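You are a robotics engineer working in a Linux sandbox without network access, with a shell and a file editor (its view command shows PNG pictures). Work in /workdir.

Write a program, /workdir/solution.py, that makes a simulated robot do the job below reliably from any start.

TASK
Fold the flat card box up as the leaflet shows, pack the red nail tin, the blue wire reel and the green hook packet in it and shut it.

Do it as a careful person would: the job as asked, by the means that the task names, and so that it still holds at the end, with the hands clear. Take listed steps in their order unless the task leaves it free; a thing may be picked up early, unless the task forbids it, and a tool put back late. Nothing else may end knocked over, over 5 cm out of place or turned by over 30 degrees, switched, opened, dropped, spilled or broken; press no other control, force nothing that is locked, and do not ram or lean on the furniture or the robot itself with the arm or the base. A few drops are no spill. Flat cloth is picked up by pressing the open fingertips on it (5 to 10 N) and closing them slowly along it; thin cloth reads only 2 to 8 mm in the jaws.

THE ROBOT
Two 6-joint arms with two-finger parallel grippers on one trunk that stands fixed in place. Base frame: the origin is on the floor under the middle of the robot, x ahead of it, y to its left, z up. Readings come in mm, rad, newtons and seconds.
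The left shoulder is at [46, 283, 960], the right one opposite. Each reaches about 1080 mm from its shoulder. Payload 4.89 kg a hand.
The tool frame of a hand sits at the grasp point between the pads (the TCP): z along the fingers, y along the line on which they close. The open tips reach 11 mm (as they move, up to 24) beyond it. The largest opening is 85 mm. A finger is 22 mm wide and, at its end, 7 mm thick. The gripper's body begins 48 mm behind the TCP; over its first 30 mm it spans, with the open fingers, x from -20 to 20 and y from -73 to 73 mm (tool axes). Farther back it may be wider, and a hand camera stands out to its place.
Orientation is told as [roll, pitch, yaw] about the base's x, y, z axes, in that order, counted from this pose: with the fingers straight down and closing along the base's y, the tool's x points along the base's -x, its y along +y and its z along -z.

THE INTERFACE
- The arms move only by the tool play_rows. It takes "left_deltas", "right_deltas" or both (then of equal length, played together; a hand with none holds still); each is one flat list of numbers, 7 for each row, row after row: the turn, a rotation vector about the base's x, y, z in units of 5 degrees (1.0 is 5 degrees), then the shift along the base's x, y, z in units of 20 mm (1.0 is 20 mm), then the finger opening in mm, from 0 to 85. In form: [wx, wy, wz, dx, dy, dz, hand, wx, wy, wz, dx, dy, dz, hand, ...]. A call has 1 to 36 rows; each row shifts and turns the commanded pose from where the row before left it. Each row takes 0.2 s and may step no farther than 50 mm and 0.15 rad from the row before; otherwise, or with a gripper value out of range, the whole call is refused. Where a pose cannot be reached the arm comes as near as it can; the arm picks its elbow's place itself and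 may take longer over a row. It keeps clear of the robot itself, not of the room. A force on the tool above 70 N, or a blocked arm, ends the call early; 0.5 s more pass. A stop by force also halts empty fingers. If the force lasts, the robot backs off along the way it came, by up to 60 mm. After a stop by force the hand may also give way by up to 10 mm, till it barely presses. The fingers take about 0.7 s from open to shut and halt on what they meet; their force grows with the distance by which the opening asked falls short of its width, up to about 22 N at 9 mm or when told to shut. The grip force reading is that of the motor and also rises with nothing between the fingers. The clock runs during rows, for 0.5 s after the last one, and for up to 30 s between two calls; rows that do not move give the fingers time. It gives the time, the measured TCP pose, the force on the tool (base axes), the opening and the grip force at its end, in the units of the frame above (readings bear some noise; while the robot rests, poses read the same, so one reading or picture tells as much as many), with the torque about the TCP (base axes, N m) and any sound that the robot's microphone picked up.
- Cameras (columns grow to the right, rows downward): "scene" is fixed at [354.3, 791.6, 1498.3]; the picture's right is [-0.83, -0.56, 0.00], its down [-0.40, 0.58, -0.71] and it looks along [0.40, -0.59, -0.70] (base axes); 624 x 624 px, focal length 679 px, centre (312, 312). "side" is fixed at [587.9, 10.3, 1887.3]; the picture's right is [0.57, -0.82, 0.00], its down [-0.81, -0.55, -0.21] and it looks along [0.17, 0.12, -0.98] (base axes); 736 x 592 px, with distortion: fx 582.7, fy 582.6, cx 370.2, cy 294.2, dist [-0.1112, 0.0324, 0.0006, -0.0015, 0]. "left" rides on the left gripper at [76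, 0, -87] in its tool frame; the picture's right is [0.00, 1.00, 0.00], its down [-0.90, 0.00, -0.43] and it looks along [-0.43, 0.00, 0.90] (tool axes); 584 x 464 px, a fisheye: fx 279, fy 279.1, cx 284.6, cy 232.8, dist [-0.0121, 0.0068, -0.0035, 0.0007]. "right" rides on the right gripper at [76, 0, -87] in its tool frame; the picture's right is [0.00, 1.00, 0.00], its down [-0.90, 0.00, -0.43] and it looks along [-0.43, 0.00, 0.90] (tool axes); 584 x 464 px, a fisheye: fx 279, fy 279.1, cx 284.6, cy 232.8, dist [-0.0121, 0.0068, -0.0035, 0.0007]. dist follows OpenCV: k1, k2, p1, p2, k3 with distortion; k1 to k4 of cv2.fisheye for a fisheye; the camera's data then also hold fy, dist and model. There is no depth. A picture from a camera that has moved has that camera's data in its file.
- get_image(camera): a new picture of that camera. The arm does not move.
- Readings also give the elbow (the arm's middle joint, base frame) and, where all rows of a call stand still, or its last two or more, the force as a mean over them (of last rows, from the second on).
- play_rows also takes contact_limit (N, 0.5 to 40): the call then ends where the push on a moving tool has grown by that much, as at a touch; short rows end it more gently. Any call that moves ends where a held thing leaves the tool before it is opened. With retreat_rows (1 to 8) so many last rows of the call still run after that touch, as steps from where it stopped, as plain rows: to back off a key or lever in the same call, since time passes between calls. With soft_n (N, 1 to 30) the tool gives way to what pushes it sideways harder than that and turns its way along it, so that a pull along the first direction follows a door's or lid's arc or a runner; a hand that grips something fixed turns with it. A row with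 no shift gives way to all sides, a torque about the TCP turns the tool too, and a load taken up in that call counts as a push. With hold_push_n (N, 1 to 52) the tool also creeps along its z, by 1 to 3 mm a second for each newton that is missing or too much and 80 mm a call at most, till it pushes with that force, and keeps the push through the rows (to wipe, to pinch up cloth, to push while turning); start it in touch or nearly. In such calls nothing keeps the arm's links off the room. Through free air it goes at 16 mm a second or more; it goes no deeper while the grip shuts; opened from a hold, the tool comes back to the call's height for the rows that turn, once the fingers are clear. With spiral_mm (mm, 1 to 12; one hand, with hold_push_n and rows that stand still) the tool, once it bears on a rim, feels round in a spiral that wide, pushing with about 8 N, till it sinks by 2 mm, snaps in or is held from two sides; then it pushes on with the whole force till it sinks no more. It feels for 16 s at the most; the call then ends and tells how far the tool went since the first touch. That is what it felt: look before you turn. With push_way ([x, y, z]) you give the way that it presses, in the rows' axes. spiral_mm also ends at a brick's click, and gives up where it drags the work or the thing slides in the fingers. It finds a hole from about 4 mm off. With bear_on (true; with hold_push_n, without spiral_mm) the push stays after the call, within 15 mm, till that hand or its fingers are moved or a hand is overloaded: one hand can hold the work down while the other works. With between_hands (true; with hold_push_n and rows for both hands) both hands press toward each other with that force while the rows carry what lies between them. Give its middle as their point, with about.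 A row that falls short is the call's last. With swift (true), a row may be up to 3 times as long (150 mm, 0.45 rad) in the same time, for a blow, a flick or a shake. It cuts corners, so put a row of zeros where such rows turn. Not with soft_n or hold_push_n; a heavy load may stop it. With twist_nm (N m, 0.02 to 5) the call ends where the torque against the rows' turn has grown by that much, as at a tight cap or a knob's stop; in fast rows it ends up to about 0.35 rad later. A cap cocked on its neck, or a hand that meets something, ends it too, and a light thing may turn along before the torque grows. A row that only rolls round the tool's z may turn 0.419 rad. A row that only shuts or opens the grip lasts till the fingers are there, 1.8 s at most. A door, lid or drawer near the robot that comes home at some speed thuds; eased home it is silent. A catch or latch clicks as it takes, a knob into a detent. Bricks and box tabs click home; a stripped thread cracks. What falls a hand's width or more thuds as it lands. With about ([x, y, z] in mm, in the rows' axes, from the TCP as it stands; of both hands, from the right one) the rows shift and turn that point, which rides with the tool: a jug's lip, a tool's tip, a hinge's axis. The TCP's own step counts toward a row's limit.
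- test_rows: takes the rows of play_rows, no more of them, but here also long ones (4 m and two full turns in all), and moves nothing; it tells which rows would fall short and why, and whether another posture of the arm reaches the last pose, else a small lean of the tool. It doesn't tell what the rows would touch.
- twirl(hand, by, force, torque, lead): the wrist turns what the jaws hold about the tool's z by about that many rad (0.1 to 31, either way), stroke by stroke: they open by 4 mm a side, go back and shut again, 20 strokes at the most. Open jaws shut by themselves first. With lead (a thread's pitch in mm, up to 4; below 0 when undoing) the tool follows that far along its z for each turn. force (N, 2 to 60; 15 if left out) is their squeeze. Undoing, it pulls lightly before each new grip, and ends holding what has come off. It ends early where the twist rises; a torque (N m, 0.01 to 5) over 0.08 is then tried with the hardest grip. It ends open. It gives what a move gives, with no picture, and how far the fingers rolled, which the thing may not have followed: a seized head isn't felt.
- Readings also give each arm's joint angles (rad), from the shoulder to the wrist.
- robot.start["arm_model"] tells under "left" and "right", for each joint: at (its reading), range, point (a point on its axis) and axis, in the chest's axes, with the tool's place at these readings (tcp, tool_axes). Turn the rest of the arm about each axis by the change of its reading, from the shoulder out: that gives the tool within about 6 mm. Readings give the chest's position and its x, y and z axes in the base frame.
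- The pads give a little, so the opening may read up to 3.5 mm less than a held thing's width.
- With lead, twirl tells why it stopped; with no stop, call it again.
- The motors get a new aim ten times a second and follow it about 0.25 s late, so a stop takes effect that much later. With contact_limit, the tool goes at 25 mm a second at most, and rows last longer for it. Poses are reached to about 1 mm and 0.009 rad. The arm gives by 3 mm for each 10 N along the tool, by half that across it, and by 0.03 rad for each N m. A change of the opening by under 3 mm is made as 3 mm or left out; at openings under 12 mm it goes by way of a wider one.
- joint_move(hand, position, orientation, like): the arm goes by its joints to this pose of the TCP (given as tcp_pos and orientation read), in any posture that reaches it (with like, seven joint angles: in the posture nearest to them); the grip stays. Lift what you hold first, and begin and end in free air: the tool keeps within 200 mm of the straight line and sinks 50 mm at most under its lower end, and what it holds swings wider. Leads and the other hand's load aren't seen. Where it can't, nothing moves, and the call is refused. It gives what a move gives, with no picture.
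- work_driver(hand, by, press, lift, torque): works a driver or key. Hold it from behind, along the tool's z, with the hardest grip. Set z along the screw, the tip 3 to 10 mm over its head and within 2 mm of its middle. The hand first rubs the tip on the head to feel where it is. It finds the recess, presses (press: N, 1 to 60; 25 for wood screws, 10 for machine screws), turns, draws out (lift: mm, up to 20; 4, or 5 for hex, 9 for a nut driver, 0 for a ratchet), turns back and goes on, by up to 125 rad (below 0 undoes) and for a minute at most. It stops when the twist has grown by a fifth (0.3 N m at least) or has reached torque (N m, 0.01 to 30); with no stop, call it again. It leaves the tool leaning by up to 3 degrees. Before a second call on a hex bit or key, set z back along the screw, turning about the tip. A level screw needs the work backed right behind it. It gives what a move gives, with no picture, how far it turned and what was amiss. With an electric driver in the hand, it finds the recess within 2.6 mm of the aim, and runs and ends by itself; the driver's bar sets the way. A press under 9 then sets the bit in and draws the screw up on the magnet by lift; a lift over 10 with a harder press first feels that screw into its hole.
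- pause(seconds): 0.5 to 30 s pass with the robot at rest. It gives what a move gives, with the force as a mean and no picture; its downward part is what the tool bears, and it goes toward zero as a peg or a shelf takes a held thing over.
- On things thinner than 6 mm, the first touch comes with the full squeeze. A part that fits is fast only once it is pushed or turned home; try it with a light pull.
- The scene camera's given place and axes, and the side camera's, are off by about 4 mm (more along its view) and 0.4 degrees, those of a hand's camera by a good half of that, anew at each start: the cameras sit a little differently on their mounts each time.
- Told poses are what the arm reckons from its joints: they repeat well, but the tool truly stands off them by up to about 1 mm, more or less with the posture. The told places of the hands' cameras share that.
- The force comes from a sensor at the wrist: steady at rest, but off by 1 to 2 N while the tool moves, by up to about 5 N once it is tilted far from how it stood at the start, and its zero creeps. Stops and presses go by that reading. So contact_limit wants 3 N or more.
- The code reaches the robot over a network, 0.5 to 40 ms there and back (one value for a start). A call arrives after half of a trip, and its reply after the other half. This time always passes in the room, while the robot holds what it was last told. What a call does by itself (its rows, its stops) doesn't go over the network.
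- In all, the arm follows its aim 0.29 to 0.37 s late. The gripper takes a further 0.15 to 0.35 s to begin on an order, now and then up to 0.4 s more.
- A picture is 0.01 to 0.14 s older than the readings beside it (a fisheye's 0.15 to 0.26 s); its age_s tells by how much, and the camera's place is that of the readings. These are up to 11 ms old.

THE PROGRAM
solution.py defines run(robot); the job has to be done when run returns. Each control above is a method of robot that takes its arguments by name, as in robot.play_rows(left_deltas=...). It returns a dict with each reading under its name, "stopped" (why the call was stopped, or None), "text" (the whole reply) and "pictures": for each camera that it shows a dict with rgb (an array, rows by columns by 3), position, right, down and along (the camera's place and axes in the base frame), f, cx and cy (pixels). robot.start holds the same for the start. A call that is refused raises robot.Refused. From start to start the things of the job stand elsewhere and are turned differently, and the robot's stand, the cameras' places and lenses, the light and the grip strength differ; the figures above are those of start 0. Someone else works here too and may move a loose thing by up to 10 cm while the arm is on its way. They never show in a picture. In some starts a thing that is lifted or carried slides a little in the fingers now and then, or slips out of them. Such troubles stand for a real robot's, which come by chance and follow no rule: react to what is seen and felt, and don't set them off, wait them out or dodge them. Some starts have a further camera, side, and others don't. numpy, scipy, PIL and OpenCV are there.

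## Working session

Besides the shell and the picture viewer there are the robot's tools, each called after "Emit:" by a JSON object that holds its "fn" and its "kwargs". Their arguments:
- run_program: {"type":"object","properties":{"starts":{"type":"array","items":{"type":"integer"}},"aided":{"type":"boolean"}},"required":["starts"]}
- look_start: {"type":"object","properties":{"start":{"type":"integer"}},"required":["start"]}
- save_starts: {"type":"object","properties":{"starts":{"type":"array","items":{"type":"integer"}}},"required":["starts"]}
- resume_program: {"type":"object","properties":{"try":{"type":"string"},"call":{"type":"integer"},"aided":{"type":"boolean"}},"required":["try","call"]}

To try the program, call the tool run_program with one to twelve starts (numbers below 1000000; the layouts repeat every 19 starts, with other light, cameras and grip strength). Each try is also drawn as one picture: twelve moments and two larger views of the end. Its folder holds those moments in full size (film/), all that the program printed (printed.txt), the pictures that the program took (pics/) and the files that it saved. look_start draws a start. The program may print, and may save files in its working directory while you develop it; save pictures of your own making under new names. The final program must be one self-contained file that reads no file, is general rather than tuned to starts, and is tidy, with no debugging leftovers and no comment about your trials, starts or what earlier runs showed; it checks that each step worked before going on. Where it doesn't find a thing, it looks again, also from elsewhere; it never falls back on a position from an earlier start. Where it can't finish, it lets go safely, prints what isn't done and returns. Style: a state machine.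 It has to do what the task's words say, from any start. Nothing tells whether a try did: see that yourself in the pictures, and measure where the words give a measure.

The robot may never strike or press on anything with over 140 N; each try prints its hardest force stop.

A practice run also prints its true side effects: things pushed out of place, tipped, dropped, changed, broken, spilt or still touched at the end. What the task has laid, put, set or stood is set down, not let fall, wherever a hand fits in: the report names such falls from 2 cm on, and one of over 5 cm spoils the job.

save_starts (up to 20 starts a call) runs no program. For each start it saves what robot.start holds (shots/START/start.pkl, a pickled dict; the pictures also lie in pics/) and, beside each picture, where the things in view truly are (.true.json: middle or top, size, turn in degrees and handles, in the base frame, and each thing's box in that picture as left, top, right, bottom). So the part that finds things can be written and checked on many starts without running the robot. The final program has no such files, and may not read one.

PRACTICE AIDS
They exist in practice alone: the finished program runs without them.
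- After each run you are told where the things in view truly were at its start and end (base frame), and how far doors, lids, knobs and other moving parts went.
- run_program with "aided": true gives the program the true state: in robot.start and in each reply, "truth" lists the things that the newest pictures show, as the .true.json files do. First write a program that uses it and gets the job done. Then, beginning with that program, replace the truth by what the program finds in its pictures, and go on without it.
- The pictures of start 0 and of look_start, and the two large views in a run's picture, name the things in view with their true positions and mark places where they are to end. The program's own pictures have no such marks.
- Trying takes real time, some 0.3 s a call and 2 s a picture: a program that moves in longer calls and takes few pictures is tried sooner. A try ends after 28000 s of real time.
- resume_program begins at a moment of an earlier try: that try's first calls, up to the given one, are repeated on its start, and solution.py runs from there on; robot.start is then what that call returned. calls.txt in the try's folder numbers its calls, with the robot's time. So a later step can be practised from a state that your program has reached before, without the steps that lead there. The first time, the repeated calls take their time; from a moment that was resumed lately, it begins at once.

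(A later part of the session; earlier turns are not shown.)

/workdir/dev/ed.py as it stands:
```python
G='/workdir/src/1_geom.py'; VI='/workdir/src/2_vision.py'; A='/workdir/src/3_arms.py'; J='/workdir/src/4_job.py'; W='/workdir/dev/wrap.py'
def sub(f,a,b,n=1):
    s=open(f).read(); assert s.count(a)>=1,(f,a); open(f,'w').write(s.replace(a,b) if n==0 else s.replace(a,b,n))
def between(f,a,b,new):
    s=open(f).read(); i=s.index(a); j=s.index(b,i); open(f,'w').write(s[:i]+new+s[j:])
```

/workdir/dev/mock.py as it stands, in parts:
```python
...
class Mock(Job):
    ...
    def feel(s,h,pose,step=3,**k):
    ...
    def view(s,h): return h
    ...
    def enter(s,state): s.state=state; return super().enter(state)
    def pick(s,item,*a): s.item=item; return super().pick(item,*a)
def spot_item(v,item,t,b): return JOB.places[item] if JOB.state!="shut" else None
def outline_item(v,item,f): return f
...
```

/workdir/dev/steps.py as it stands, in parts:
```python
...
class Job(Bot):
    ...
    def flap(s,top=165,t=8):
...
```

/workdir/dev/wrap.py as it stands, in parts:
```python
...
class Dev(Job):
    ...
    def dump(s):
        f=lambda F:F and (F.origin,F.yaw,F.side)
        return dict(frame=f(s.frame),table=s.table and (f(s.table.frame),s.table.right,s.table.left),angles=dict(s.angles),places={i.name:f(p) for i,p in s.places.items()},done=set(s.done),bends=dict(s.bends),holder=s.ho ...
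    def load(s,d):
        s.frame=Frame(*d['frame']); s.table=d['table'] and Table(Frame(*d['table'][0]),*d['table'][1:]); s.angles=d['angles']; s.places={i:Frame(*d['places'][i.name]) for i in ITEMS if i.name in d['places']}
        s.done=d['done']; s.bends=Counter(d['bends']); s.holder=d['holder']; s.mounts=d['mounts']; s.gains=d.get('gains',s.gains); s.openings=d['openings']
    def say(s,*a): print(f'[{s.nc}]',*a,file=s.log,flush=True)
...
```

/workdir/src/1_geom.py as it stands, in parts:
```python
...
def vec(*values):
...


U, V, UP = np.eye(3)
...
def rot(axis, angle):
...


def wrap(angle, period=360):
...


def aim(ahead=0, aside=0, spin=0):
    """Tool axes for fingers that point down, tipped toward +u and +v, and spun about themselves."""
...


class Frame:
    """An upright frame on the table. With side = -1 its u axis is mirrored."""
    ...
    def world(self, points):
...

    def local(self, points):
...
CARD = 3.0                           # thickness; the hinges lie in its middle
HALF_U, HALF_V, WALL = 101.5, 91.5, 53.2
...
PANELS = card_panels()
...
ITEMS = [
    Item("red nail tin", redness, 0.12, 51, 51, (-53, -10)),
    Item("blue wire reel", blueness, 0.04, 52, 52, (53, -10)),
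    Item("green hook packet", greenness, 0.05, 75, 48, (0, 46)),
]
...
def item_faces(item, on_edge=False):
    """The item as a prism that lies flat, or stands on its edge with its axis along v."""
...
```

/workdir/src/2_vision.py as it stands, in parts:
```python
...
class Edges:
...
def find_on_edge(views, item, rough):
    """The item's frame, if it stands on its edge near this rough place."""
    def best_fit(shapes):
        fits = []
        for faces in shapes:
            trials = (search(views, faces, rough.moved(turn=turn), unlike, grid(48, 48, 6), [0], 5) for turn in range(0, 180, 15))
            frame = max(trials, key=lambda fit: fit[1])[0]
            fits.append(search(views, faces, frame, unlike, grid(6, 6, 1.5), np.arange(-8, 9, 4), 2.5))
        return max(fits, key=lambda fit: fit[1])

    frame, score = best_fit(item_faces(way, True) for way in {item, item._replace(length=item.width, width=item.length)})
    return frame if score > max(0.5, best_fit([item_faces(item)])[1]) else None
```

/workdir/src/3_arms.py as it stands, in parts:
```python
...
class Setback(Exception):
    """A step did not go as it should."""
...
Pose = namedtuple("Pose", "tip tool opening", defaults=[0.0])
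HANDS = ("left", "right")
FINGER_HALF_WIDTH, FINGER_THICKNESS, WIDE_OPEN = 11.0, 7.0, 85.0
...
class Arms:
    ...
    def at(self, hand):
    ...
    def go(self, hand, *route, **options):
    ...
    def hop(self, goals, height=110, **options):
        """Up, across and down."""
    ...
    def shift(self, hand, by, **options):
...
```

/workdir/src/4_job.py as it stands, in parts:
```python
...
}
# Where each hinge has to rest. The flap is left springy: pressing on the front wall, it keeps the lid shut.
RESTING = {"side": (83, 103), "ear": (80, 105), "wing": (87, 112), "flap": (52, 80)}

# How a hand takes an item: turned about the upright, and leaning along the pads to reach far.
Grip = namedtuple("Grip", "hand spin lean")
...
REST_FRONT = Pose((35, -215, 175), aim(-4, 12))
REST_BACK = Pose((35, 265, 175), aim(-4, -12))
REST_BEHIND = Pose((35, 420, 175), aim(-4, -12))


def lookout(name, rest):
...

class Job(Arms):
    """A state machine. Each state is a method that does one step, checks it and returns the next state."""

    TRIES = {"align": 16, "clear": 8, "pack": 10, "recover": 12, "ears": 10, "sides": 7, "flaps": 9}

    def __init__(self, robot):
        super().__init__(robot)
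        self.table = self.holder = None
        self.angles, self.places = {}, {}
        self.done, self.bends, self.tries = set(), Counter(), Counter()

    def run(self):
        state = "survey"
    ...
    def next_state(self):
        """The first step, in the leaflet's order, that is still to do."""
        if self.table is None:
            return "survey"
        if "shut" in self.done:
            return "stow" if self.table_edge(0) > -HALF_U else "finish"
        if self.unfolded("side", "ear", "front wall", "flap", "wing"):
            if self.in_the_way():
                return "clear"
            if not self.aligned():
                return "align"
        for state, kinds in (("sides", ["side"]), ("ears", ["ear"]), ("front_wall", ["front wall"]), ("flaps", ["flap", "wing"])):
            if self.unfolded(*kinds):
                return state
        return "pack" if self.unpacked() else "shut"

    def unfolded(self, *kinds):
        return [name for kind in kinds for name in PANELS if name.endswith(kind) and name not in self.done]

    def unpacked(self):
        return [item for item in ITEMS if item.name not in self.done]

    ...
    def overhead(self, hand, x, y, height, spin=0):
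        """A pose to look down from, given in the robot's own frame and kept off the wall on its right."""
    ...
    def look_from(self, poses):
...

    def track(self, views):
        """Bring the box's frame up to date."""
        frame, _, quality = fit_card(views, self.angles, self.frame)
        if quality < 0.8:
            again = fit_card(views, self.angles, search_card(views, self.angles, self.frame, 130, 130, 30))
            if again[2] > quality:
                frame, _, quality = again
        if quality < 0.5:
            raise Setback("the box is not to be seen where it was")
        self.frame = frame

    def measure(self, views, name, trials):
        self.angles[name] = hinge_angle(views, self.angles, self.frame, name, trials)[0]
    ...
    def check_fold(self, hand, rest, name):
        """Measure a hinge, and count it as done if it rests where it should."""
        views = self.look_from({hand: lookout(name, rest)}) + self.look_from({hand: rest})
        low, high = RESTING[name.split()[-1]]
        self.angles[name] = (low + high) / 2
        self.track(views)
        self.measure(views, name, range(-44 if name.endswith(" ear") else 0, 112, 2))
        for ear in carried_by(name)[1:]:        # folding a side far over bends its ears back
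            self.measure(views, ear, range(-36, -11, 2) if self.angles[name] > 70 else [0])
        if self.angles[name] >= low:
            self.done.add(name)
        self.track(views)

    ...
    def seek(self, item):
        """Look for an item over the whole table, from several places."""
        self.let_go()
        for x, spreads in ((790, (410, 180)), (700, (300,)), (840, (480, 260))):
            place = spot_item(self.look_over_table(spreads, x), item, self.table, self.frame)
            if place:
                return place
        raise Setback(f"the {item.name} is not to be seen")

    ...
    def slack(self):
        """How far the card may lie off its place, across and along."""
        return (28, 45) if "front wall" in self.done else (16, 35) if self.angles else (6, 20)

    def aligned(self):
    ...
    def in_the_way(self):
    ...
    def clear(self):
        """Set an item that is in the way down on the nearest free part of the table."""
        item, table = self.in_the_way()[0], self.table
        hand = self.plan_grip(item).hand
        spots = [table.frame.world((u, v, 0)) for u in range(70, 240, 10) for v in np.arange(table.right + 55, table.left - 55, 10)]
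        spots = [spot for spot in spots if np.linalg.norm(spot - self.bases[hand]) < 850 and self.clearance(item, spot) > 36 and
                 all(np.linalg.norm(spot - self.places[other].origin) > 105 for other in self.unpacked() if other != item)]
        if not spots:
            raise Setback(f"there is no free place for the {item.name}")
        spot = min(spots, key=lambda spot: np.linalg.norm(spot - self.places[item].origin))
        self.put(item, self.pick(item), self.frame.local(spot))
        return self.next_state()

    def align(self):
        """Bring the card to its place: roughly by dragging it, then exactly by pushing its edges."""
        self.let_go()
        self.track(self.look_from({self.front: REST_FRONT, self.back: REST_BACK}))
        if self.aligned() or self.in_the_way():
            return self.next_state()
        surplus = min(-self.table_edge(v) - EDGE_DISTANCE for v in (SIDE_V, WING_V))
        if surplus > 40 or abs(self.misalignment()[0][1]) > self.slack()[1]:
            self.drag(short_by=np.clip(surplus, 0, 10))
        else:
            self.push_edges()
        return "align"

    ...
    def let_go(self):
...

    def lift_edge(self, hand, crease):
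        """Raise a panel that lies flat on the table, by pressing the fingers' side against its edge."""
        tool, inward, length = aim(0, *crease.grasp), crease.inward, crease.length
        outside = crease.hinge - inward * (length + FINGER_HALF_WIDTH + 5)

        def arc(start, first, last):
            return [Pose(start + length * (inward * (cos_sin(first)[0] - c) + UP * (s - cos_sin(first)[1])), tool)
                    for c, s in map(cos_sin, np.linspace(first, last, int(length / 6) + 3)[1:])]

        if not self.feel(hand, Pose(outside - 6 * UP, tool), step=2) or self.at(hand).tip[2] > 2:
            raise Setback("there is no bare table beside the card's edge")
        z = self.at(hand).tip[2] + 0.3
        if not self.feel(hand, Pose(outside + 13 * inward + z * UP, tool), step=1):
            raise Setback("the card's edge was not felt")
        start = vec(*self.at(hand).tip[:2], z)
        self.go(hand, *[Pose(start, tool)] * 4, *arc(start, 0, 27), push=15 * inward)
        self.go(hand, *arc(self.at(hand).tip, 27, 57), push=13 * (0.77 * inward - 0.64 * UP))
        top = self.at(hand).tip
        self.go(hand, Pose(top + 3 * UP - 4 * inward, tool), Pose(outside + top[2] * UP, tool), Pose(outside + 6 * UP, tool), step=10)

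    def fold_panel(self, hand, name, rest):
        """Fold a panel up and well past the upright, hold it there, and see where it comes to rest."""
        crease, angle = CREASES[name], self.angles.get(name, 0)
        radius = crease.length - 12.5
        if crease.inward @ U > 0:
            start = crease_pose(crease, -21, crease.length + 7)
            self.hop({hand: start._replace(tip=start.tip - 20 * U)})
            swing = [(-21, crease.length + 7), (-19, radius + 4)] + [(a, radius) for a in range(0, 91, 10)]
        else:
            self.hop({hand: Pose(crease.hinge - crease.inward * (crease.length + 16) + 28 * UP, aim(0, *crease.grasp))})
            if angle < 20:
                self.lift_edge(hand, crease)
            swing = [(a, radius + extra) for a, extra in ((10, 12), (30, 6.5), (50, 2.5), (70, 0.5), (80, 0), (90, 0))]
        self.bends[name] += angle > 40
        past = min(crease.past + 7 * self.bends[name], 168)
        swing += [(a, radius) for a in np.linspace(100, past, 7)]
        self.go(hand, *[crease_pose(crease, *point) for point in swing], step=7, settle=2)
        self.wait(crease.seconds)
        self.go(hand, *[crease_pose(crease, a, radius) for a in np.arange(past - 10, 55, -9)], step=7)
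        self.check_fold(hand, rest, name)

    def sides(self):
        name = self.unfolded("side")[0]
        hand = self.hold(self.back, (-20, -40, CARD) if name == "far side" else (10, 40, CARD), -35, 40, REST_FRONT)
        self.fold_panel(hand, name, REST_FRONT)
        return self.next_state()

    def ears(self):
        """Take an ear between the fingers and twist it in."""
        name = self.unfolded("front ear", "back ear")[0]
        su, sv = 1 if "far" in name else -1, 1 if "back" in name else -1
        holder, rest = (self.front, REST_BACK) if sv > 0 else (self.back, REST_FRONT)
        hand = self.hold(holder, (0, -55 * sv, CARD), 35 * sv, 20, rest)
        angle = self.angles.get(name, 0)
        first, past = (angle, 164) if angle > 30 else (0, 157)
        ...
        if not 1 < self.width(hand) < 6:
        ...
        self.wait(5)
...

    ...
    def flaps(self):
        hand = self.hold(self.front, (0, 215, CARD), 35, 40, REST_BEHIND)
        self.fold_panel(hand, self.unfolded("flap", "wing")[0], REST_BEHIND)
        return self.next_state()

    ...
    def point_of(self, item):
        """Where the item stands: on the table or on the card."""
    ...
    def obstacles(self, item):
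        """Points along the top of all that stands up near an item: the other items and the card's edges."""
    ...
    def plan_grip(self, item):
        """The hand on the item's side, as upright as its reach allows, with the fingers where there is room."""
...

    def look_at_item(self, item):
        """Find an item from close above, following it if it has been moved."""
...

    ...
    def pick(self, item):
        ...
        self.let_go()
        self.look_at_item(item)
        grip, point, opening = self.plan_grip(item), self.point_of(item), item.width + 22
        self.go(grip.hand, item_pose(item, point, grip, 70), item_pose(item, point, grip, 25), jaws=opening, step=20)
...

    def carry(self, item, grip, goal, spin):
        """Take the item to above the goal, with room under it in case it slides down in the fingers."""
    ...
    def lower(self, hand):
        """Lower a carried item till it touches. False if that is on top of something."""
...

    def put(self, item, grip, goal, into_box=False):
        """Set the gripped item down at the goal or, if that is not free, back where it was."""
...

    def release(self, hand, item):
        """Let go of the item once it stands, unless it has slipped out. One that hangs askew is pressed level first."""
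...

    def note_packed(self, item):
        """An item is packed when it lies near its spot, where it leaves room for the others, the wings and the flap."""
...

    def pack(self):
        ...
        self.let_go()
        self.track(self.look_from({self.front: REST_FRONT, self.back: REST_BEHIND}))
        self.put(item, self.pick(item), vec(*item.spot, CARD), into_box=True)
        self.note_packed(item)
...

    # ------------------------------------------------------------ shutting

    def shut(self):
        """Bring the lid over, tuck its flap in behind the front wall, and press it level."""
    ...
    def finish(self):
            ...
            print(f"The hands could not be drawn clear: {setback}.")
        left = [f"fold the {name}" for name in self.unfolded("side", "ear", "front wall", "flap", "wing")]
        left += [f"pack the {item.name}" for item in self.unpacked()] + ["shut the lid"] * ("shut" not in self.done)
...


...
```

```bash
cd /workdir && PYTHONPATH=dev python3 - <<'EOF'
from ed import *
sub(VI,"return frame if score > max(0.5, best_fit([item_faces(item)])[1]) else None","return frame if score > max(0.3, 0.9 * best_fit([item_faces(item)])[1]) else None")
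sub(J,'''    TRIES = {"align": 16, "clear": 8, "pack": 10, "recover": 12, "ears": 10, "sides": 7, "flaps": 9}
''','''    TRIES = {"align": 20, "clear": 9, "sides": 10, "ears": 12, "flaps": 14, "pack": 12, "lay_flat": 12, "shut": 5, "recover": 20}
''')
sub(J,"self.table = self.holder = None\n","self.table = self.holder = self.in_doubt = None\n")
between(J,'''        if self.unfolded("side", "ear", "front wall", "flap", "wing"):
            if self.in_the_way''','''    def unpacked''','''        if self.in_doubt:
            return "lay_flat"
        misplaced = not self.bends["back wall"] and not self.aligned()
        if (self.unfolded() or misplaced) and self.in_the_way():
            return "clear"
        if misplaced:
            return "align"
        for state, kinds in FOLDS.items():
            if self.unfolded(*kinds):
                return state
        if self.unpacked():
            return "pack"
        return "shut" if "inspect" in self.done else "inspect"

    def unfolded(self, *kinds):
        """The panels of these kinds, or of any, that are still to fold."""
        return [name for kind in kinds or sum(FOLDS.values(), []) for name in PANELS
                if name.endswith(kind) and name not in self.done]

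''')
sub(J,'''class Job(Arms):''','''FOLDS = {"sides": ["side"], "ears": ["front ear", "back ear"], "front_wall": ["front wall"], "flaps": ["flap", "wing"]}


class Job(Arms):''')
sub(J,'name = self.unfolded("front ear", "back ear")[0]','name = self.unfolded()[0]')
sub(J,'name = self.unfolded("side")[0]','name = self.unfolded()[0]')
sub(J,'self.fold_panel(hand, self.unfolded("flap", "wing")[0], REST_BEHIND)','self.fold_panel(hand, self.unfolded()[0], REST_BEHIND)')
sub(J,'''for name in self.unfolded("side", "ear", "front wall", "flap", "wing")]''','''for name in self.unfolded()]''')
sub(J,'''        for state, kinds in FOLDS.items():
            if self.unfolded(*kinds):
                return state
        if self.unpacked():''','''        if self.unfolded():
            return next(state for state, names in FOLDS.items() if self.unfolded()[0] in names)
        if self.unpacked():''')
between(J,"    def unfolded(self","    def unpacked",'''    def unfolded(self):
        return [name for names in FOLDS.values() for name in names if name not in self.done]

''')
between(J,"FOLDS = {","class Job",'''FOLDS = {
    "sides": ["far side", "near side"],
    "ears": ["far front ear", "near front ear", "far back ear", "near back ear"],
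    "front_wall": ["front wall"],
    "flaps": ["flap", "far wing", "near wing"],
}


''')
sub(J,'''        """Bring the box's frame up to date."""''','''        """Bring the box's frame up to date, and with it the places of the items in it."""''')
sub(J,'''            raise Setback("the box is not to be seen where it was")
        self.frame = frame
''','''            raise Setback("the box is not to be seen where it was")
        self.frame = frame
        self.places.update({item: Frame(frame.world((*item.spot, 0)), frame.yaw) for item in ITEMS if item.name in self.done})
''')
sub(J,'''        return (28, 45) if "front wall" in self.done else (16, 35) if self.angles else (6, 20)''','''        if "front wall" in self.done:
            return (28, 45) if self.unfolded() else (40, 60)
        return (16, 35) if self.angles else (6, 20)''')
sub(J,'''        self.put(item, self.pick(item), self.frame.local(spot))''','''        self.transfer(item, self.frame.local(spot))''')
between(J,"    def put(self","    def release",'''    def transfer(self, item, goal, into_box=False):
        """Pick the item up and set it down at the goal or, if that is not free, back where it was."""
        self.in_doubt = item
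        grip = self.pick(item)
        self.carrying = True
        try:
            grip = self.carry(item, grip, goal, 0 if into_box else grip.spin)
            if into_box:
                self.track([self.view(hand) for hand in HANDS])
                grip = self.carry(item, grip, goal, 0)
            if not self.lower(grip.hand):
                self.carry(item, grip, self.point_of(item), grip.spin)
        finally:
            self.release(grip.hand, item)
        self.look_at_item(item)
        self.in_doubt = None

''')
between(J,"    def note_packed","    # ------------------------------------------------------------ shutting",'''    def lay_flat(self):
        """See whether an item that was lost has come to stand on its edge; if so, topple it to where there is room."""
        item, self.in_doubt = self.in_doubt, None
        place = find_on_edge([self.look_down_on(item, *slant) for slant in SLANTS], item, self.places[item])
        if place:
            self.places[item] = place
            hand, point, axis = self.plan_grip(item).hand, self.point_of(item), place.axes[:, 1] @ self.frame.axes
            way = max((axis, -axis), key=lambda way: 10 * way[0] + np.hypot(*(self.obstacles(item) - point - 37 * way).T[:2]).min())
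            start = Pose(point - 27 * way + 40 * UP, rot(UP, wrap(self.frame.side * (place.yaw - self.frame.yaw), 180)) @ aim())
            self.hop({hand: start._replace(tip=start.tip + 35 * UP)})
            if not self.feel(hand, start):
                self.feel(hand, start._replace(tip=start.tip + 36 * way))
            self.shift(hand, 60 * UP, step=15)
        return self.next_state()

    def note_packed(self, item):
        """An item is packed when it lies near its spot, where it leaves room for the others, the wings and the flap."""
        if np.abs(self.point_of(item)[:2] - item.spot).max() < 11:
            self.done.add(item.name)

    def pack(self):
        item = self.unpacked()[0]
        self.look_at_box()
        self.transfer(item, vec(*item.spot, CARD), into_box=True)
        self.note_packed(item)
        return self.next_state()

    def inspect(self):
        """Make sure that all the items still lie in their places."""
        self.look_at_box()
        for item in ITEMS:
            self.done.discard(item.name)
            self.look_at_item(item)
            self.note_packed(item)
        if not self.unpacked():
            self.done.add("inspect")
        return self.next_state()

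''')
between(J,"    def look_at_item","    def pick",'''    def look_down_on(self, item, aside, spin):
        """A close picture of an item's place from the hand on its side, with the other hand well out of the way."""
        hand = self.plan_grip(item).hand
        other = "right" if hand == "left" else "left"
        self.let_go()
        self.hop({other: self.overhead(other, 720, 400 if other == "left" else -400, 200)})
        return self.look_from({hand: Pose(self.point_of(item) + (0, aside, 100), aim(0, 0, spin), WIDE_OPEN)})[0]

    def look_at_item(self, item):
        """Find an item from close above, following it if it has been moved."""
        for slant in SLANTS + SLANTS[:1]:
            views = [self.look_down_on(item, *slant)]
            place = spot_item(views, item, self.table, self.frame)
            if place:
                moved = np.linalg.norm(place.origin - self.places[item].origin)
                self.places[item] = outline_item(views, item, place) if moved < 45 else place
                if moved < 45:
                    return
        self.places[item] = self.seek(item)
        raise Setback(f"the {item.name} was not where it had been seen")

''')
sub(J,'''        self.let_go()
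        self.look_at_item(item)
        grip, point''','''        self.look_at_item(item)
        grip, point''')
sub(J,'''REST_BEHIND = Pose((35, 420, 175), aim(-4, -12))
''','''REST_BEHIND = Pose((35, 420, 175), aim(-4, -12))
SLANTS = [(0, 0), (-40, -50), (40, 50)]          # to look down on an item from: (aside, spin)
''')
sub(J,'''    def track(self, views):''','''    def look_at_box(self, rest=REST_BEHIND):
        self.let_go()
        self.track(self.look_from({self.front: REST_FRONT, self.back: rest}))

    def track(self, views):''')
sub(J,'''        self.let_go()
        self.track(self.look_from({self.front: REST_FRONT, self.back: REST_BACK}))
        if self.aligned()''','''        self.look_at_box(REST_BACK)
        if self.aligned()''')
sub(J,'''        self.track(self.look_from({self.front: REST_FRONT, self.back: REST_BEHIND}))
        if not self.angles.get("back wall"):''','''        self.look_at_box()
        if self.next_state() != "shut":
            return self.next_state()
        if not self.angles.get("back wall"):''')
sub(J,'''        self.track(self.look_from({self.front: REST_FRONT, self.back: REST_BACK}))
        return self.next_state()

    # ------------------------------------------------------------ setbacks''','''        self.look_at_box(REST_BACK)
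        return self.next_state()

    # ------------------------------------------------------------ setbacks''')
# edge lift
sub(J,"def lift_edge(self, hand, crease):","def lift_edge(self, hand, crease, force):")
sub(J,"z = self.at(hand).tip[2] + 0.3\n","z = self.at(hand).tip[2] + 0.1\n")
sub(J,"push=15 * inward)","push=force * inward)")
sub(J,"push=13 * (0.77","push=(force - 2) * (0.77")
sub(J,"                self.lift_edge(hand, crease)\n","                self.tries[name] += 1\n                self.lift_edge(hand, crease, min(13 + 2 * self.tries[name], 19))\n")
sub(J,'''        low, high = RESTING[name.split()[-1]]
        self.angles[name] = (low + high) / 2''','''        least, self.angles[name] = RESTING[name.split()[-1]]''')
sub(J,"if self.angles[name] >= low:","if self.angles[name] >= least:")
between(J,"# Where each hinge has to rest","# How a hand takes",'''# The least and the usual angle at which a folded hinge rests. The flap is left springy: pressing on the front wall,
# it keeps the lid shut.
RESTING = {"side": (83, 93), "ear": (80, 92), "wing": (87, 99), "flap": (52, 66)}

''')
sub(W,"done=set(s.done),","done=set(s.done),in_doubt=s.in_doubt and s.in_doubt.name,")
sub(W,"s.done=d['done'];","s.done=d['done']; s.in_doubt=next((i for i in ITEMS if i.name==d.get('in_doubt')),None);")
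EOF
./D; grep -n "STATE" runs/042_start6/log.txt; grep -n "lift\|SETBACK\|measure far side\|measure flap\|measure far wing" runs/042_start14/log.txt; cat dev/mock.py
```

```text
1:[0] STATE survey t 0.0
3:[17] STATE align t 36.1
5:[26] STATE align t 58.2
7:[34] STATE align t 75.6
9:[37] STATE sides t 78.9
16:[56] STATE sides t 137.2
23:[71] STATE ears t 188.5
28:[88] STATE ears t 232.1
32:[98] STATE ears t 261.9
37:[115] STATE ears t 306.5
41:[125] STATE front_wall t 336.7
46:[150] STATE flaps t 401.8
51:[170] STATE flaps t 453.8
55:[183] STATE flaps t 497.2
59:[191] STATE pack t 529.9
64:[212] STATE pack t 569.9
68:[221] STATE recover t 584.9
70:[231] STATE pack t 598.3
75:[251] STATE pack t 634.6
83:[277] STATE shut t 682.1
89:[313] STATE stow t 764.4
15:[70]    measure far side: 9.0 score 53 true 8.8
21:[83]    measure far side: 89.0 score 54 true 86.9
57:[196]    measure flap: 72.0 score 12 true 68.4
61:[209]    measure far wing: 8.0 score 56 true 4.6
65:[222]    measure far wing: 98.0 score 47 true 95.0
"""kinematic dry run: reach margins (mm of elbow stretch left), gap between the arms, wall distance"""
import sys,pickle; sys.path.insert(0,'/workdir/dev')
import geo
exec(''.join(open(f'/workdir/src/{f}.py').read() for f in('1_geom','2_vision','3_arms','4_job')))
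from collections import defaultdict
ST=pickle.load(open('/workdir/shots/0/start.pkl','rb'))
def margin(h,p,R):
    sg=1 if h=='left' else -1; W=p-242*R[:,2]-vec(60,420*sg,960); r=np.hypot(*W[:2]); rho=np.sqrt(r*r-133.3**2)
    az=np.arctan2(W[1],W[0])+sg*np.arcsin(133.3/r); a=vec(np.cos(az),np.sin(az),0)
    z=unit(vec(R[:,2]@a,R[2,2])); d=vec(-z[1],z[0])
    return 817.2-np.hypot(rho-99.7*d[0],W[2]-99.7*d[1])
class R:
    Refused=KeyError; start=ST
class Mock(Job):
    def __init__(s,lay,off=(0,0),gaps=False):
        super().__init__(R); s.lay=lay; s.off=off; s.worst=defaultdict(lambda:(999,)); s.cur={h:s.measured(h) for h in HANDS}; s.w={h:85 for h in HANDS}; s.item=ITEMS[0]; s.gaps=gaps; s.gap=defaultdict(lambda:(999,)); s.q={h:None for h in HANDS}; s.wall=defaultdict(lambda:(999,)); s.n=0
    def measured(s,h): return s.cur[h] if hasattr(s,'cur') else super().measured(h)
    def width(s,h):
        if not hasattr(s,'w'): return 85
        if s.w[h]>0: return s.w[h]
        return {'ears':3,'shut':3,'front_wall':9}.get(s.state,s.item.width-1.5 if s.state in('pack','clear') else 0)
    def call(s,control,**k):
        s.reply=dict(stopped=None,text=''); s.heard='click click'
        if control!='play_rows': return
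        H=[h for h in HANDS if h+'_deltas' in k]; D={h:np.array(k[h+'_deltas']).reshape(-1,7) for h in H}
        for i in range(len(D[H[0]])):
            s.n+=1
            for h in H:
                r=D[h][i]; p,T=s.cur[h]; assert np.linalg.norm(r[3:6])*20<=50 and np.radians(np.linalg.norm(r[:3])*5)<=.15,(s.state,r)
                s.cur[h]=p+r[3:6]*20,Rotation.from_rotvec(np.radians(r[:3]*5)).as_matrix()@T; s.w[h]=r[6]
                s.worst[s.state]=min(s.worst[s.state],(round(margin(h,*s.cur[h])),h,tuple(s.at(h).tip.round())))
            if s.gaps and (i%3==2 or i==len(D[H[0]])-1):
                o={}
                for h in HANDS:
                    A,B,s.q[h],e=geo.arm_spheres(h,*s.cur[h],s.w[h],s.q[h]); o[h]=np.vstack([A,B])
                info=(tuple(s.at('left').tip.round()),tuple(s.at('right').tip.round()))
                s.gap[s.state]=min(s.gap[s.state],(round(geo.gap(o['left'],o['right'])),*info))
                s.wall[s.state]=min(s.wall[s.state],(round((o['right'][:,1]-o['right'][:,3]).min()-(s.lay['right']-165)),*info))
    def feel(s,h,pose,step=3,**k):
        low=pose.tip[2]<-20; 
        if s.state in('pack','clear') and not s.carrying: s.go(h,pose,step=step,**k); return False
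        s.go(h,pose._replace(tip=vec(*pose.tip[:2],pose.tip[2] if low else max(pose.tip[2],0))),step=step,**k); return not low
    def view(s,h): return h
    def track(s,v):
        if s.state=='align' and getattr(s,'pushed',0): s.frame=s.work_frame().moved(*s.off); s.pushed=0
    def push_edges(s): super().push_edges(); s.pushed=1
    def drag(s,**k): super().drag(**k); s.frame=s.work_frame().moved(15,0,2)
    def measure(s,v,name,trials=None):
        s.angles[name]={'side':90,'ear':90 if s.state=='ears' else -22,'wing':97,'flap':66,'lid':91}[name.split()[-1]]; return s.angles[name]
    def survey(s):
        l=s.lay; s.table=Table(Frame((l['edge'],0,740)),l['right'],l['left']); y=l['card'][2]
        s.frame=Frame((*l['card'][:2],740),y,1 if abs(y)<90 else -1); s.places={i:Frame((*l['items'][i.name][:2],740),l['items'][i.name][2]) for i in ITEMS}
        return s.next_state()
    def enter(s,state): s.state=state; return super().enter(state)
    def pick(s,item,*a): s.item=item; return super().pick(item,*a)
def spot_item(v,item,t,b): return JOB.places[item] if JOB.state!="shut" else None
def outline_item(v,item,f): return f
if __name__=='__main__':
    L=pickle.load(open('/workdir/dev/layouts.pkl','rb')); gaps='g' in sys.argv
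    for k in [(0,1),(0,-1)]: L[f'm{k[1]}']=dict(L[16],edge=657,card=vec(830,150 if k[1]>0 else 0,165 if k[1]>0 else 195))
    for i,l in L.items():
        if gaps and str(i) not in sys.argv: continue
        for off in ((5,22),(5,-22)) if not gaps else [(0,0)]:
            JOB=Mock(l,off,gaps); import io,contextlib; o=io.StringIO()
            with contextlib.redirect_stdout(o): JOB.run()
            f=lambda d,t:{k:' '.join(str(np.array(x).astype(int) if isinstance(x,tuple) else x) for x in v) for k,v in d.items() if v[0]<t}
            if gaps: print(i,'GAP',f(JOB.gap,25),'WALL',f(JOB.wall,30),'rows',JOB.n)
            elif f(JOB.worst,15) or 'Setback' in o.getvalue(): print(i,off,f(JOB.worst,15),o.getvalue()[:150] if 'Setback' in o.getvalue() else '')
```

```bash
cd /workdir && cat > dev/inject.py <<'EOF'
START=int(os.getcwd().split('start')[-1]) if 'start' in os.getcwd() else -1
class Dev(Dev):
    def once(s,k):
        if k in FAULTS.get(START,FAULTS.get(-1,())) and not s.tries['inj'+k]: s.tries['inj'+k]=1; s.say('INJECT',k); return True
    def pinch_front_wall(s,hand):
        if s.once('pinch'): return False
        return super().pinch_front_wall(hand)
    def tuck_flap(s,front,back):
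        if s.once('tuck'): raise Setback('injected')
        return super().tuck_flap(front,back)
    def stand_on_edge(s,item,goal=None):
        s.look_at_item(item); h=s.plan_grip(item).hand; p=s.point_of(item); sg=1 if h==s.back else -1
        def P(p,lean,z,o=item.width): 
            t=rot(UP,90)@aim(lean); return Pose(p+z*UP+9*t[:,2],t,o)
        a=-45*sg
        s.go(h,P(p,a,90,80),P(p,a,16,80),step=10); s.go(h,P(p,a,16),jaws=0,settle=5)
        q=p if goal is None else goal
        s.go(h,P(p,a,120),P(q,-a,120),jaws=0,step=10); s.feel(h,P(q,-a,20),jaws=0); s.shift(h,0,jaws=item.width+14,settle=4); s.shift(h,100*UP,jaws=item.width+14,step=10)
        s.places[item]=Frame(s.frame.world(q*(1,1,0)+(15,-12,0))); s.in_doubt=item; s.view(h); s.say('   tilt',s.allT[item.name].get('tilt')); raise Setback('injected')
    def pack(s):
        item=s.unpacked()[0]
        if item is ITEMS[1] and s.once('edge'): s.look_at_box(); s.stand_on_edge(item)
        if item is ITEMS[0] and s.once('edgebox'): s.look_at_box(); s.stand_on_edge(item,vec(-30,0,CARD))
        if item is ITEMS[2] and s.once('shove'):
            s.look_at_box(); t=aim(0,10); s.hop({s.front:Pose((-HALF_U-28,30,28),t)}); s.go(s.front,Pose((-HALF_U-12+95,30,28),t),step=5); s.shift(s.front,-15*U)
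        return super().pack()
EOF
./D "$(cat dev/inject.py)
FAULTS={0:('pinch','tuck'),5:('edge',),8:('shove',),13:('edgebox',)}" && python3 dev/mock.py | cut -c1-250
```

```text
11 (5, 22) {'align': '8 right [172 -40  90]'} 
11 (5, -22) {'align': '8 right [172 -40  90]'} 
m-1 (5, 22) {} Setback at clear: there is no free place for the blue wire reel.
Setback at clear: there is no free place for the blue wire reel.
Setback at clear: th
m-1 (5, -22) {} Setback at clear: there is no free place for the blue wire reel.
Setback at clear: there is no free place for the blue wire reel.
Setback at clear: th
```

Emit:
{"fn": "run_program", "kwargs": {"starts": [0,5,8,13], "aided": true}}

```text
start 0: the program ran to its end; ended at 559 s after 228 calls; force stops 0; side effects: none; picture: runs/043_start0/film.png
truly, at the start (base frame, mm): flat card box middle [811.0, 52.0, 741.0], turned -5.0 degrees; red nail tin middle [706.0, -254.0, 751.0], turned 38.0 degrees; flat card box inside top [811.0, 54.0, 743.0], turned -5.0 degrees; blue wire reel middle [879.0, -369.0, 751.0], turned 43.0 degrees; green hook packet middle [712.0, 582.0, 751.0], turned -136.0 degrees; flat card box left back ear middle [693.0, 180.0, 741.0], turned to 0.0 degrees (shut 90.0, open 0.0); flat card box left lid wing middle [713.0, 296.0, 741.0], turned to 0.0 degrees (shut 90.0, open 0.0); flat card box left front ear middle [674.0, -55.0, 741.0], turned to -0.0 degrees (shut 90.0, open 0.0); flat card box left side middle [683.0, 62.0, 741.0], turned to 0.0 degrees (shut 90.0, open 0.0); flat card box back wall middle [821.0, 170.0, 741.0], turned to -0.0 degrees (shut 90.0, open 0.0); flat card box lid middle [830.0, 283.0, 741.0], turned to 0.0 degrees (shut 90.0,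 open 0.0); flat card box inner wall middle [797.0, -125.0, 741.0], turned to -0.0 degrees (shut 90.0, open 0.0); flat card box wall top middle [799.0, -96.0, 741.0], turned to -0.0 degrees (shut 90.0, open 0.0); flat card box front wall middle [802.0, -66.0, 741.0], turned to -0.0 degrees (shut 90.0, open 0.0); flat card box lid flap middle [838.0, 391.0, 741.0], turned to 0.0 degrees (shut 90.0, open 0.0)
truly, at the end (base frame, mm): flat card box middle [727.0, 13.0, 741.0], turned 0.0 degrees; red nail tin middle [725.0, -300.0, 751.0], turned 38.0 degrees; flat card box inside top [727.0, 15.0, 743.0], turned 0.0 degrees; blue wire reel middle [879.0, -369.0, 751.0], turned 43.0 degrees; green hook packet middle [712.0, 582.0, 751.0], turned -136.0 degrees; flat card box lid flap middle [729.0, 353.0, 742.0], turned to 0.4 degrees (shut 90.0, open 0.0); flat card box lid middle [728.0, 244.0, 742.0], turned to -0.1 degrees (shut 90.0, open 0.0); flat card box left lid wing middle [610.0, 248.0, 742.0], turned to 0.1 degrees (shut 90.0, open 0.0); flat card box right lid wing middle [846.0, 247.0, 742.0], turned to 0.2 degrees (shut 90.0, open 0.0); flat card box inner wall middle [727.0, -102.0, 806.0], turned to 25.6 degrees (shut 90.0, open 0.0); flat card box wall top middle [727.0, -117.0, 781.0], turned to 56.2 degrees (shut 90.0, open 0.0); flat card box back wall middle [728.0, 131.0, 742.0], turned to 0.1 degrees (shut 90.0, open 0.0); flat card box left back ear middle [656.0, 101.0, 768.0], turned to 90.2 degrees (shut 90.0, open 0.0); flat card box front wall middle [727.0, -98.0, 759.0], turned to 42.3 degrees (shut 90.0, open 0.0); flat card box right back ear middle [800.0, 101.0, 768.0], turned to 90.2 degrees (shut 90.0, open 0.0); flat card box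 left front ear middle [655.0, -75.0, 768.0], turned to 89.1 degrees (shut 90.0, open 0.0)
truly, parts that move: flat card box left back ear turns from 90 (shut) to 0 (open) degrees: 0 at the start, -45.6 to 155.1 on the way, 90.2 at the end; flat card box left lid wing turns from 90 (shut) to 0 (open) degrees: 0 at the start, 0 to 0.1 on the way, 0.1 at the end; flat card box left front ear turns from 90 (shut) to 0 (open) degrees: -0 at the start, -45.6 to 155.1 on the way, 89.1 at the end; flat card box left side turns from 90 (shut) to 0 (open) degrees: 0 at the start, 0 to 151 on the way, 90.1 at the end; flat card box back wall turns from 90 (shut) to 0 (open) degrees: -0 at the start, -0.2 to 2.7 on the way, 0.1 at the end; flat card box lid turns from 90 (shut) to 0 (open) degrees: 0 at the start, -0.3 to 2.4 on the way, -0.1 at the end; flat card box inner wall turns from 90 (shut) to 0 (open) degrees: -0 at the start, -0 to 48.4 on the way, 25.6 at the end; flat card box wall top turns from 90 (shut) to 0 (open) degrees: -0 at the start, -0 to 98 on the way, 56.2 at the end
Setback at front_wall: the inner wall has not come down.
Setback at front_wall: the box is not to be seen where it was.
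Setback at front_wall: the box is not to be seen where it was.
Setback at front_wall: the box is not to be seen where it was.
Giving up at: front_wall.
Not done: fold the front wall, fold the flap, fold the far wing, fold the near wing, pack the red nail tin, pack the blue wire reel, pack the green hook packet, shut the lid.

start 5: the program ran to its end; ended at 913 s after 374 calls; force stops 0; side effects: none; picture: runs/043_start5/film.png
truly, at the start (base frame, mm): flat card box middle [793.0, -33.0, 741.0], turned -2.0 degrees; red nail tin middle [762.0, -495.0, 751.0], turned -174.0 degrees; flat card box inside top [793.0, -31.0, 743.0], turned -2.0 degrees; blue wire reel middle [742.0, -347.0, 751.0], turned -79.0 degrees; green hook packet middle [732.0, 471.0, 751.0], turned -25.0 degrees; flat card box left front ear middle [660.0, -145.0, 741.0], turned to -0.0 degrees (shut 90.0, open 0.0); flat card box inner wall middle [786.0, -210.0, 741.0], turned to -0.0 degrees (shut 90.0, open 0.0); flat card box left lid wing middle [685.0, 207.0, 741.0], turned to 0.0 degrees (shut 90.0, open 0.0); flat card box left back ear middle [670.0, 90.0, 741.0], turned to 0.0 degrees (shut 90.0, open 0.0); flat card box wall top middle [787.0, -181.0, 741.0], turned to -0.0 degrees (shut 90.0, open 0.0); flat card box front wall middle [788.0, -151.0, 741.0], turned to -0.0 degrees (shut 90.0, open 0.0); flat card box lid middle [802.0, 198.0, 741.0], turned to 0.0 degrees (shut 90.0, open 0.0); flat card box left side middle [665.0, -28.0, 741.0], turned to -0.0 degrees (shut 90.0, open 0.0); flat card box back wall middle [798.0, 85.0, 741.0], turned to -0.0 degrees (shut 90.0, open 0.0); flat card box lid flap middle [807.0, 307.0, 741.0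], turned to 0.0 degrees (shut 90.0, open 0.0); flat card box right front ear middle [916.0, -155.0, 741.0], turned to -0.0 degrees (shut 90.0, open 0.0)
truly, at the end (base frame, mm): flat card box middle [772.0, -32.0, 741.0], turned -1.0 degrees; red nail tin middle [720.0, -38.0, 754.0], turned 179.0 degrees; flat card box inside top [772.0, -30.0, 743.0], turned -1.0 degrees; blue wire reel middle [825.0, -44.0, 754.0], turned -78.0 degrees; green hook packet middle [772.0, 13.0, 754.0], turned 0.0 degrees; flat card box wall top middle [771.0, -120.0, 795.0], turned to 85.9 degrees (shut 90.0, open 0.0); flat card box front wall middle [771.0, -124.0, 768.0], turned to 89.5 degrees (shut 90.0, open 0.0); flat card box left front ear middle [698.0, -119.0, 768.0], turned to 89.6 degrees (shut 90.0, open 0.0); flat card box inner wall middle [771.0, -116.0, 769.0], turned to 93.3 degrees (shut 90.0, open 0.0); flat card box lid flap middle [771.0, -112.0, 772.0], turned to 87.3 degrees (shut 90.0, open 0.0); flat card box right front ear middle [843.0, -121.0, 768.0], turned to 89.6 degrees (shut 90.0, open 0.0); flat card box left back ear middle [701.0, 58.0, 768.0], turned to 89.5 degrees (shut 90.0, open 0.0); flat card box back wall middle [773.0, 61.0, 768.0], turned to 87.6 degrees (shut 90.0, open 0.0); flat card box lid middle [772.0, -25.0, 794.0], turned to 92.4 degrees (shut 90.0, open 0.0); flat card box right back ear middle [845.0, 56.0, 768.0], turned to 89.5 degrees (shut 90.0, open 0.0); flat card box left lid wing middle [677.0, -27.0, 774.0], turned to 95.0 degrees (shut 90.0, open 0.0)
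truly, parts that move: flat card box left front ear turns from 90 (shut) to 0 (open) degrees: -0 at the start, -36.7 to 155.6 on the way, 89.6 at the end; flat card box inner wall turns from 90 (shut) to 0 (open) degrees: -0 at the start, -0 to 109.2 on the way, 93.3 at the end; flat card box left lid wing turns from 90 (shut) to 0 (open) degrees: 0 at the start, 0 to 159.3 on the way, 95 at the end; flat card box left back ear turns from 90 (shut) to 0 (open) degrees: 0 at the start, -36.7 to 155.5 on the way, 89.5 at the end; flat card box wall top turns from 90 (shut) to 0 (open) degrees: -0 at the start, -0 to 97.7 on the way, 85.9 at the end; flat card box front wall turns from 90 (shut) to 0 (open) degrees: -0 at the start, -0 to 90.5 on the way, 89.5 at the end; flat card box lid turns from 90 (shut) to 0 (open) degrees: 0 at the start, -0.7 to 92.4 on the way, 92.4 at the end; flat card box left side turns from 90 (shut) to 0 (open) degrees: -0 at the start, -0 to 148.8 on the way, 89.9 at the end
Setback at pack: the red nail tin is not between the fingers.
Setback at pack: injected.
The box is folded, packed and shut.

start 8: the program ran to its end; ended at 947 s after 396 calls; force stops 0; side effects: none; picture: runs/043_start8/film.png
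truly, at the start (base frame, mm): flat card box middle [810.0, 168.0, 741.0], turned -16.0 degrees; red nail tin middle [668.0, -449.0, 751.0], turned -114.0 degrees; flat card box inside top [810.0, 170.0, 743.0], turned -16.0 degrees; blue wire reel middle [888.0, -247.0, 751.0], turned -129.0 degrees; green hook packet middle [652.0, 385.0, 751.0], turned 148.0 degrees; flat card box left side middle [687.0, 204.0, 741.0], turned to 0.0 degrees (shut 90.0, open 0.0); flat card box left front ear middle [654.0, 91.0, 741.0], turned to -0.0 degrees (shut 90.0, open 0.0); flat card box left back ear middle [720.0, 317.0, 741.0], turned to 0.0 degrees (shut 90.0, open 0.0); flat card box front wall middle [777.0, 54.0, 741.0], turned to -0.0 degrees (shut 90.0, open 0.0); flat card box wall top middle [769.0, 26.0, 741.0], turned to -0.0 degrees (shut 90.0, open 0.0); flat card box inner wall middle [761.0, -2.0, 741.0], turned to -0.0 degrees (shut 90.0, open 0.0); flat card box left lid wing middle [762.0, 426.0, 741.0], turned to 0.0 degrees (shut 90.0, open 0.0); flat card box back wall middle [843.0, 282.0, 741.0], turned to -0.0 degrees (shut 90.0, open 0.0)
truly, at the end (base frame, mm): flat card box middle [722.0, -30.0, 741.0], turned 0.0 degrees; red nail tin middle [669.0, -39.0, 754.0], turned -127.0 degrees; flat card box inside top [722.0, -28.0, 743.0], turned 0.0 degrees; blue wire reel middle [772.0, -41.0, 754.0], turned -131.0 degrees; green hook packet middle [720.0, 15.0, 754.0], turned 180.0 degrees; flat card box wall top middle [722.0, -118.0, 795.0], turned to 86.7 degrees (shut 90.0, open 0.0); flat card box front wall middle [722.0, -121.0, 768.0], turned to 89.5 degrees (shut 90.0, open 0.0); flat card box inner wall middle [722.0, -114.0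, 769.0], turned to 92.5 degrees (shut 90.0, open 0.0); flat card box lid flap middle [722.0, -110.0, 772.0], turned to 87.9 degrees (shut 90.0, open 0.0); flat card box right front ear middle [794.0, -119.0, 768.0], turned to 89.6 degrees (shut 90.0, open 0.0); flat card box left front ear middle [649.0, -117.0, 768.0], turned to 89.6 degrees (shut 90.0, open 0.0); flat card box back wall middle [723.0, 63.0, 768.0], turned to 88.2 degrees (shut 90.0, open 0.0); flat card box left back ear middle [651.0, 59.0, 768.0], turned to 90.6 degrees (shut 90.0, open 0.0); flat card box right back ear middle [795.0, 58.0, 768.0], turned to 89.5 degrees (shut 90.0, open 0.0); flat card box lid middle [722.0, -23.0, 794.0], turned to 91.9 degrees (shut 90.0, open 0.0); flat card box right lid wing middle [817.0, -27.0, 774.0], turned to 96.7 degrees (shut 90.0, open 0.0)
truly, parts that move: flat card box left side turns from 90 (shut) to 0 (open) degrees: 0 at the start, 0 to 148.6 on the way, 90 at the end; flat card box left front ear turns from 90 (shut) to 0 (open) degrees: -0 at the start, -35.9 to 155.6 on the way, 89.6 at the end; flat card box left back ear turns from 90 (shut) to 0 (open) degrees: 0 at the start, -35.8 to 155.9 on the way, 90.6 at the end; flat card box front wall turns from 90 (shut) to 0 (open) degrees: -0 at the start, -0 to 90.5 on the way, 89.5 at the end; flat card box wall top turns from 90 (shut) to 0 (open) degrees: -0 at the start, -0 to 97.8 on the way, 86.7 at the end; flat card box inner wall turns from 90 (shut) to 0 (open) degrees: -0 at the start, -0 to 109.2 on the way, 92.5 at the end; flat card box left lid wing turns from 90 (shut) to 0 (open) degrees: 0 at the start, 0 to 157.2 on the way, 93.7 at the end; flat card box back wall turns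 from 90 (shut) to 0 (open) degrees: -0 at the start, -0.1 to 90.5 on the way, 88.2 at the end
The box is folded, packed and shut.

start 13: the program ran to its end; ended at 950 s after 388 calls; force stops 1, the hardest at 79 N; side effects: none; picture: runs/043_start13/film.png
truly, at the start (base frame, mm): flat card box middle [793.0, 47.0, 741.0], turned 11.0 degrees; red nail tin middle [684.0, -283.0, 751.0], turned -90.0 degrees; flat card box inside top [793.0, 48.0, 743.0], turned 11.0 degrees; blue wire reel middle [968.0, -238.0, 751.0], turned 157.0 degrees; green hook packet middle [698.0, 498.0, 751.0], turned -120.0 degrees; flat card box left lid wing middle [632.0, 254.0, 741.0], turned to 0.0 degrees (shut 90.0, open 0.0); flat card box left front ear middle [690.0, -93.0, 741.0], turned to -0.0 degrees (shut 90.0, open 0.0); flat card box lid flap middle [728.0, 380.0, 741.0], turned to 0.0 degrees (shut 90.0, open 0.0); flat card box lid middle [749.0, 274.0, 741.0], turned to 0.0 degrees (shut 90.0, open 0.0); flat card box left back ear middle [645.0, 137.0, 741.0], turned to 0.0 degrees (shut 90.0, open 0.0); flat card box inner wall middle [827.0, -127.0, 741.0], turned to -0.0 degrees (shut 90.0, open 0.0); flat card box wall top middle [822.0, -99.0, 741.0], turned to -0.0 degrees (shut 90.0, open 0.0); flat card box back wall middle [770.0, 163.0, 741.0], turned to -0.0 degrees (shut 90.0, open 0.0); flat card box front wall middle [816.0, -69.0, 741.0], turned to -0.0 degrees (shut 90.0, open 0.0); flat card box left side middle [667.0, 22.0, 741.0], turned to 0.0 degrees (shut 90.0, open 0.0); flat card box right lid wing middle [864.0, 300.0, 741.0], turned to 0.0 degrees (shut 90.0, open 0.0)
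truly, at the end (base frame, mm): flat card box middle [723.0, -23.0, 741.0], turned 0.0 degrees; red nail tin middle [670.0, -32.0, 754.0], turned 78.0 degrees; flat card box inside top [723.0, -21.0, 743.0], turned 0.0 degrees; blue wire reel middle [767.0, -30.0, 754.0], turned 157.0 degrees; green hook packet middle [722.0, 25.0, 754.0], turned 180.0 degrees; flat card box wall top middle [723.0, -111.0, 795.0], turned to 87.4 degrees (shut 90.0, open 0.0); flat card box front wall middle [723.0, -115.0, 768.0], turned to 89.5 degrees (shut 90.0, open 0.0); flat card box inner wall middle [723.0, -107.0, 769.0], turned to 91.8 degrees (shut 90.0, open 0.0); flat card box lid flap middle [723.0, -103.0, 768.0], turned to 86.1 degrees (shut 90.0, open 0.0); flat card box left front ear middle [650.0, -111.0, 768.0], turned to 89.6 degrees (shut 90.0, open 0.0); flat card box right front ear middle [795.0, -111.0, 768.0], turned to 89.6 degrees (shut 90.0, open 0.0); flat card box back wall middle [723.0, 70.0, 768.0], turned to 87.7 degrees (shut 90.0, open 0.0); flat card box left back ear middle [651.0, 66.0, 768.0], turned to 89.5 degrees (shut 90.0, open 0.0); flat card box right back ear middle [795.0, 66.0, 768.0], turned to 89.5 degrees (shut 90.0, open 0.0); flat card box lid middle [723.0, -16.0, 792.0], turned to 93.7 degrees (shut 90.0, open 0.0); flat card box left side middle [621.0, -23.0, 768.0], turned to 89.9 degrees (shut 90.0, open 0.0)
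truly, parts that move: flat card box left lid wing turns from 90 (shut) to 0 (open) degrees: 0 at the start, 0 to 160.9 on the way, 95.5 at the end; flat card box left front ear turns from 90 (shut) to 0 (open) degrees: -0 at the start, -43.4 to 154.8 on the way, 89.6 at the end; flat card box lid flap turns from 90 (shut) to 0 (open) degrees: 0 at the start, 0 to 122.7 on the way, 86.1 at the end; flat card box lid turns from 90 (shut) to 0 (open) degrees: 0 at the start, -0.4 to 93.7 on the way, 93.7 at the end; flat card box left back ear turns from 90 (shut) to 0 (open) degrees: 0 at the start, -43.4 to 156.4 on the way, 89.5 at the end; flat card box inner wall turns from 90 (shut) to 0 (open) degrees: -0 at the start, -0 to 109.1 on the way, 91.8 at the end; flat card box wall top turns from 90 (shut) to 0 (open) degrees: -0 at the start, -0 to 97.8 on the way, 87.4 at the end; flat card box back wall turns from 90 (shut) to 0 (open) degrees: -0 at the start, -0.1 to 90.5 on the way, 87.7 at the end
Setback at pack: injected.
Setback at pack: stopped in row 20 (left hand): the force on the tool passed its limit at 79 N (the readings are from after the stop) (hand on the other arm); the commanded pose is now the measured one.
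The box is folded, packed and shut.
```

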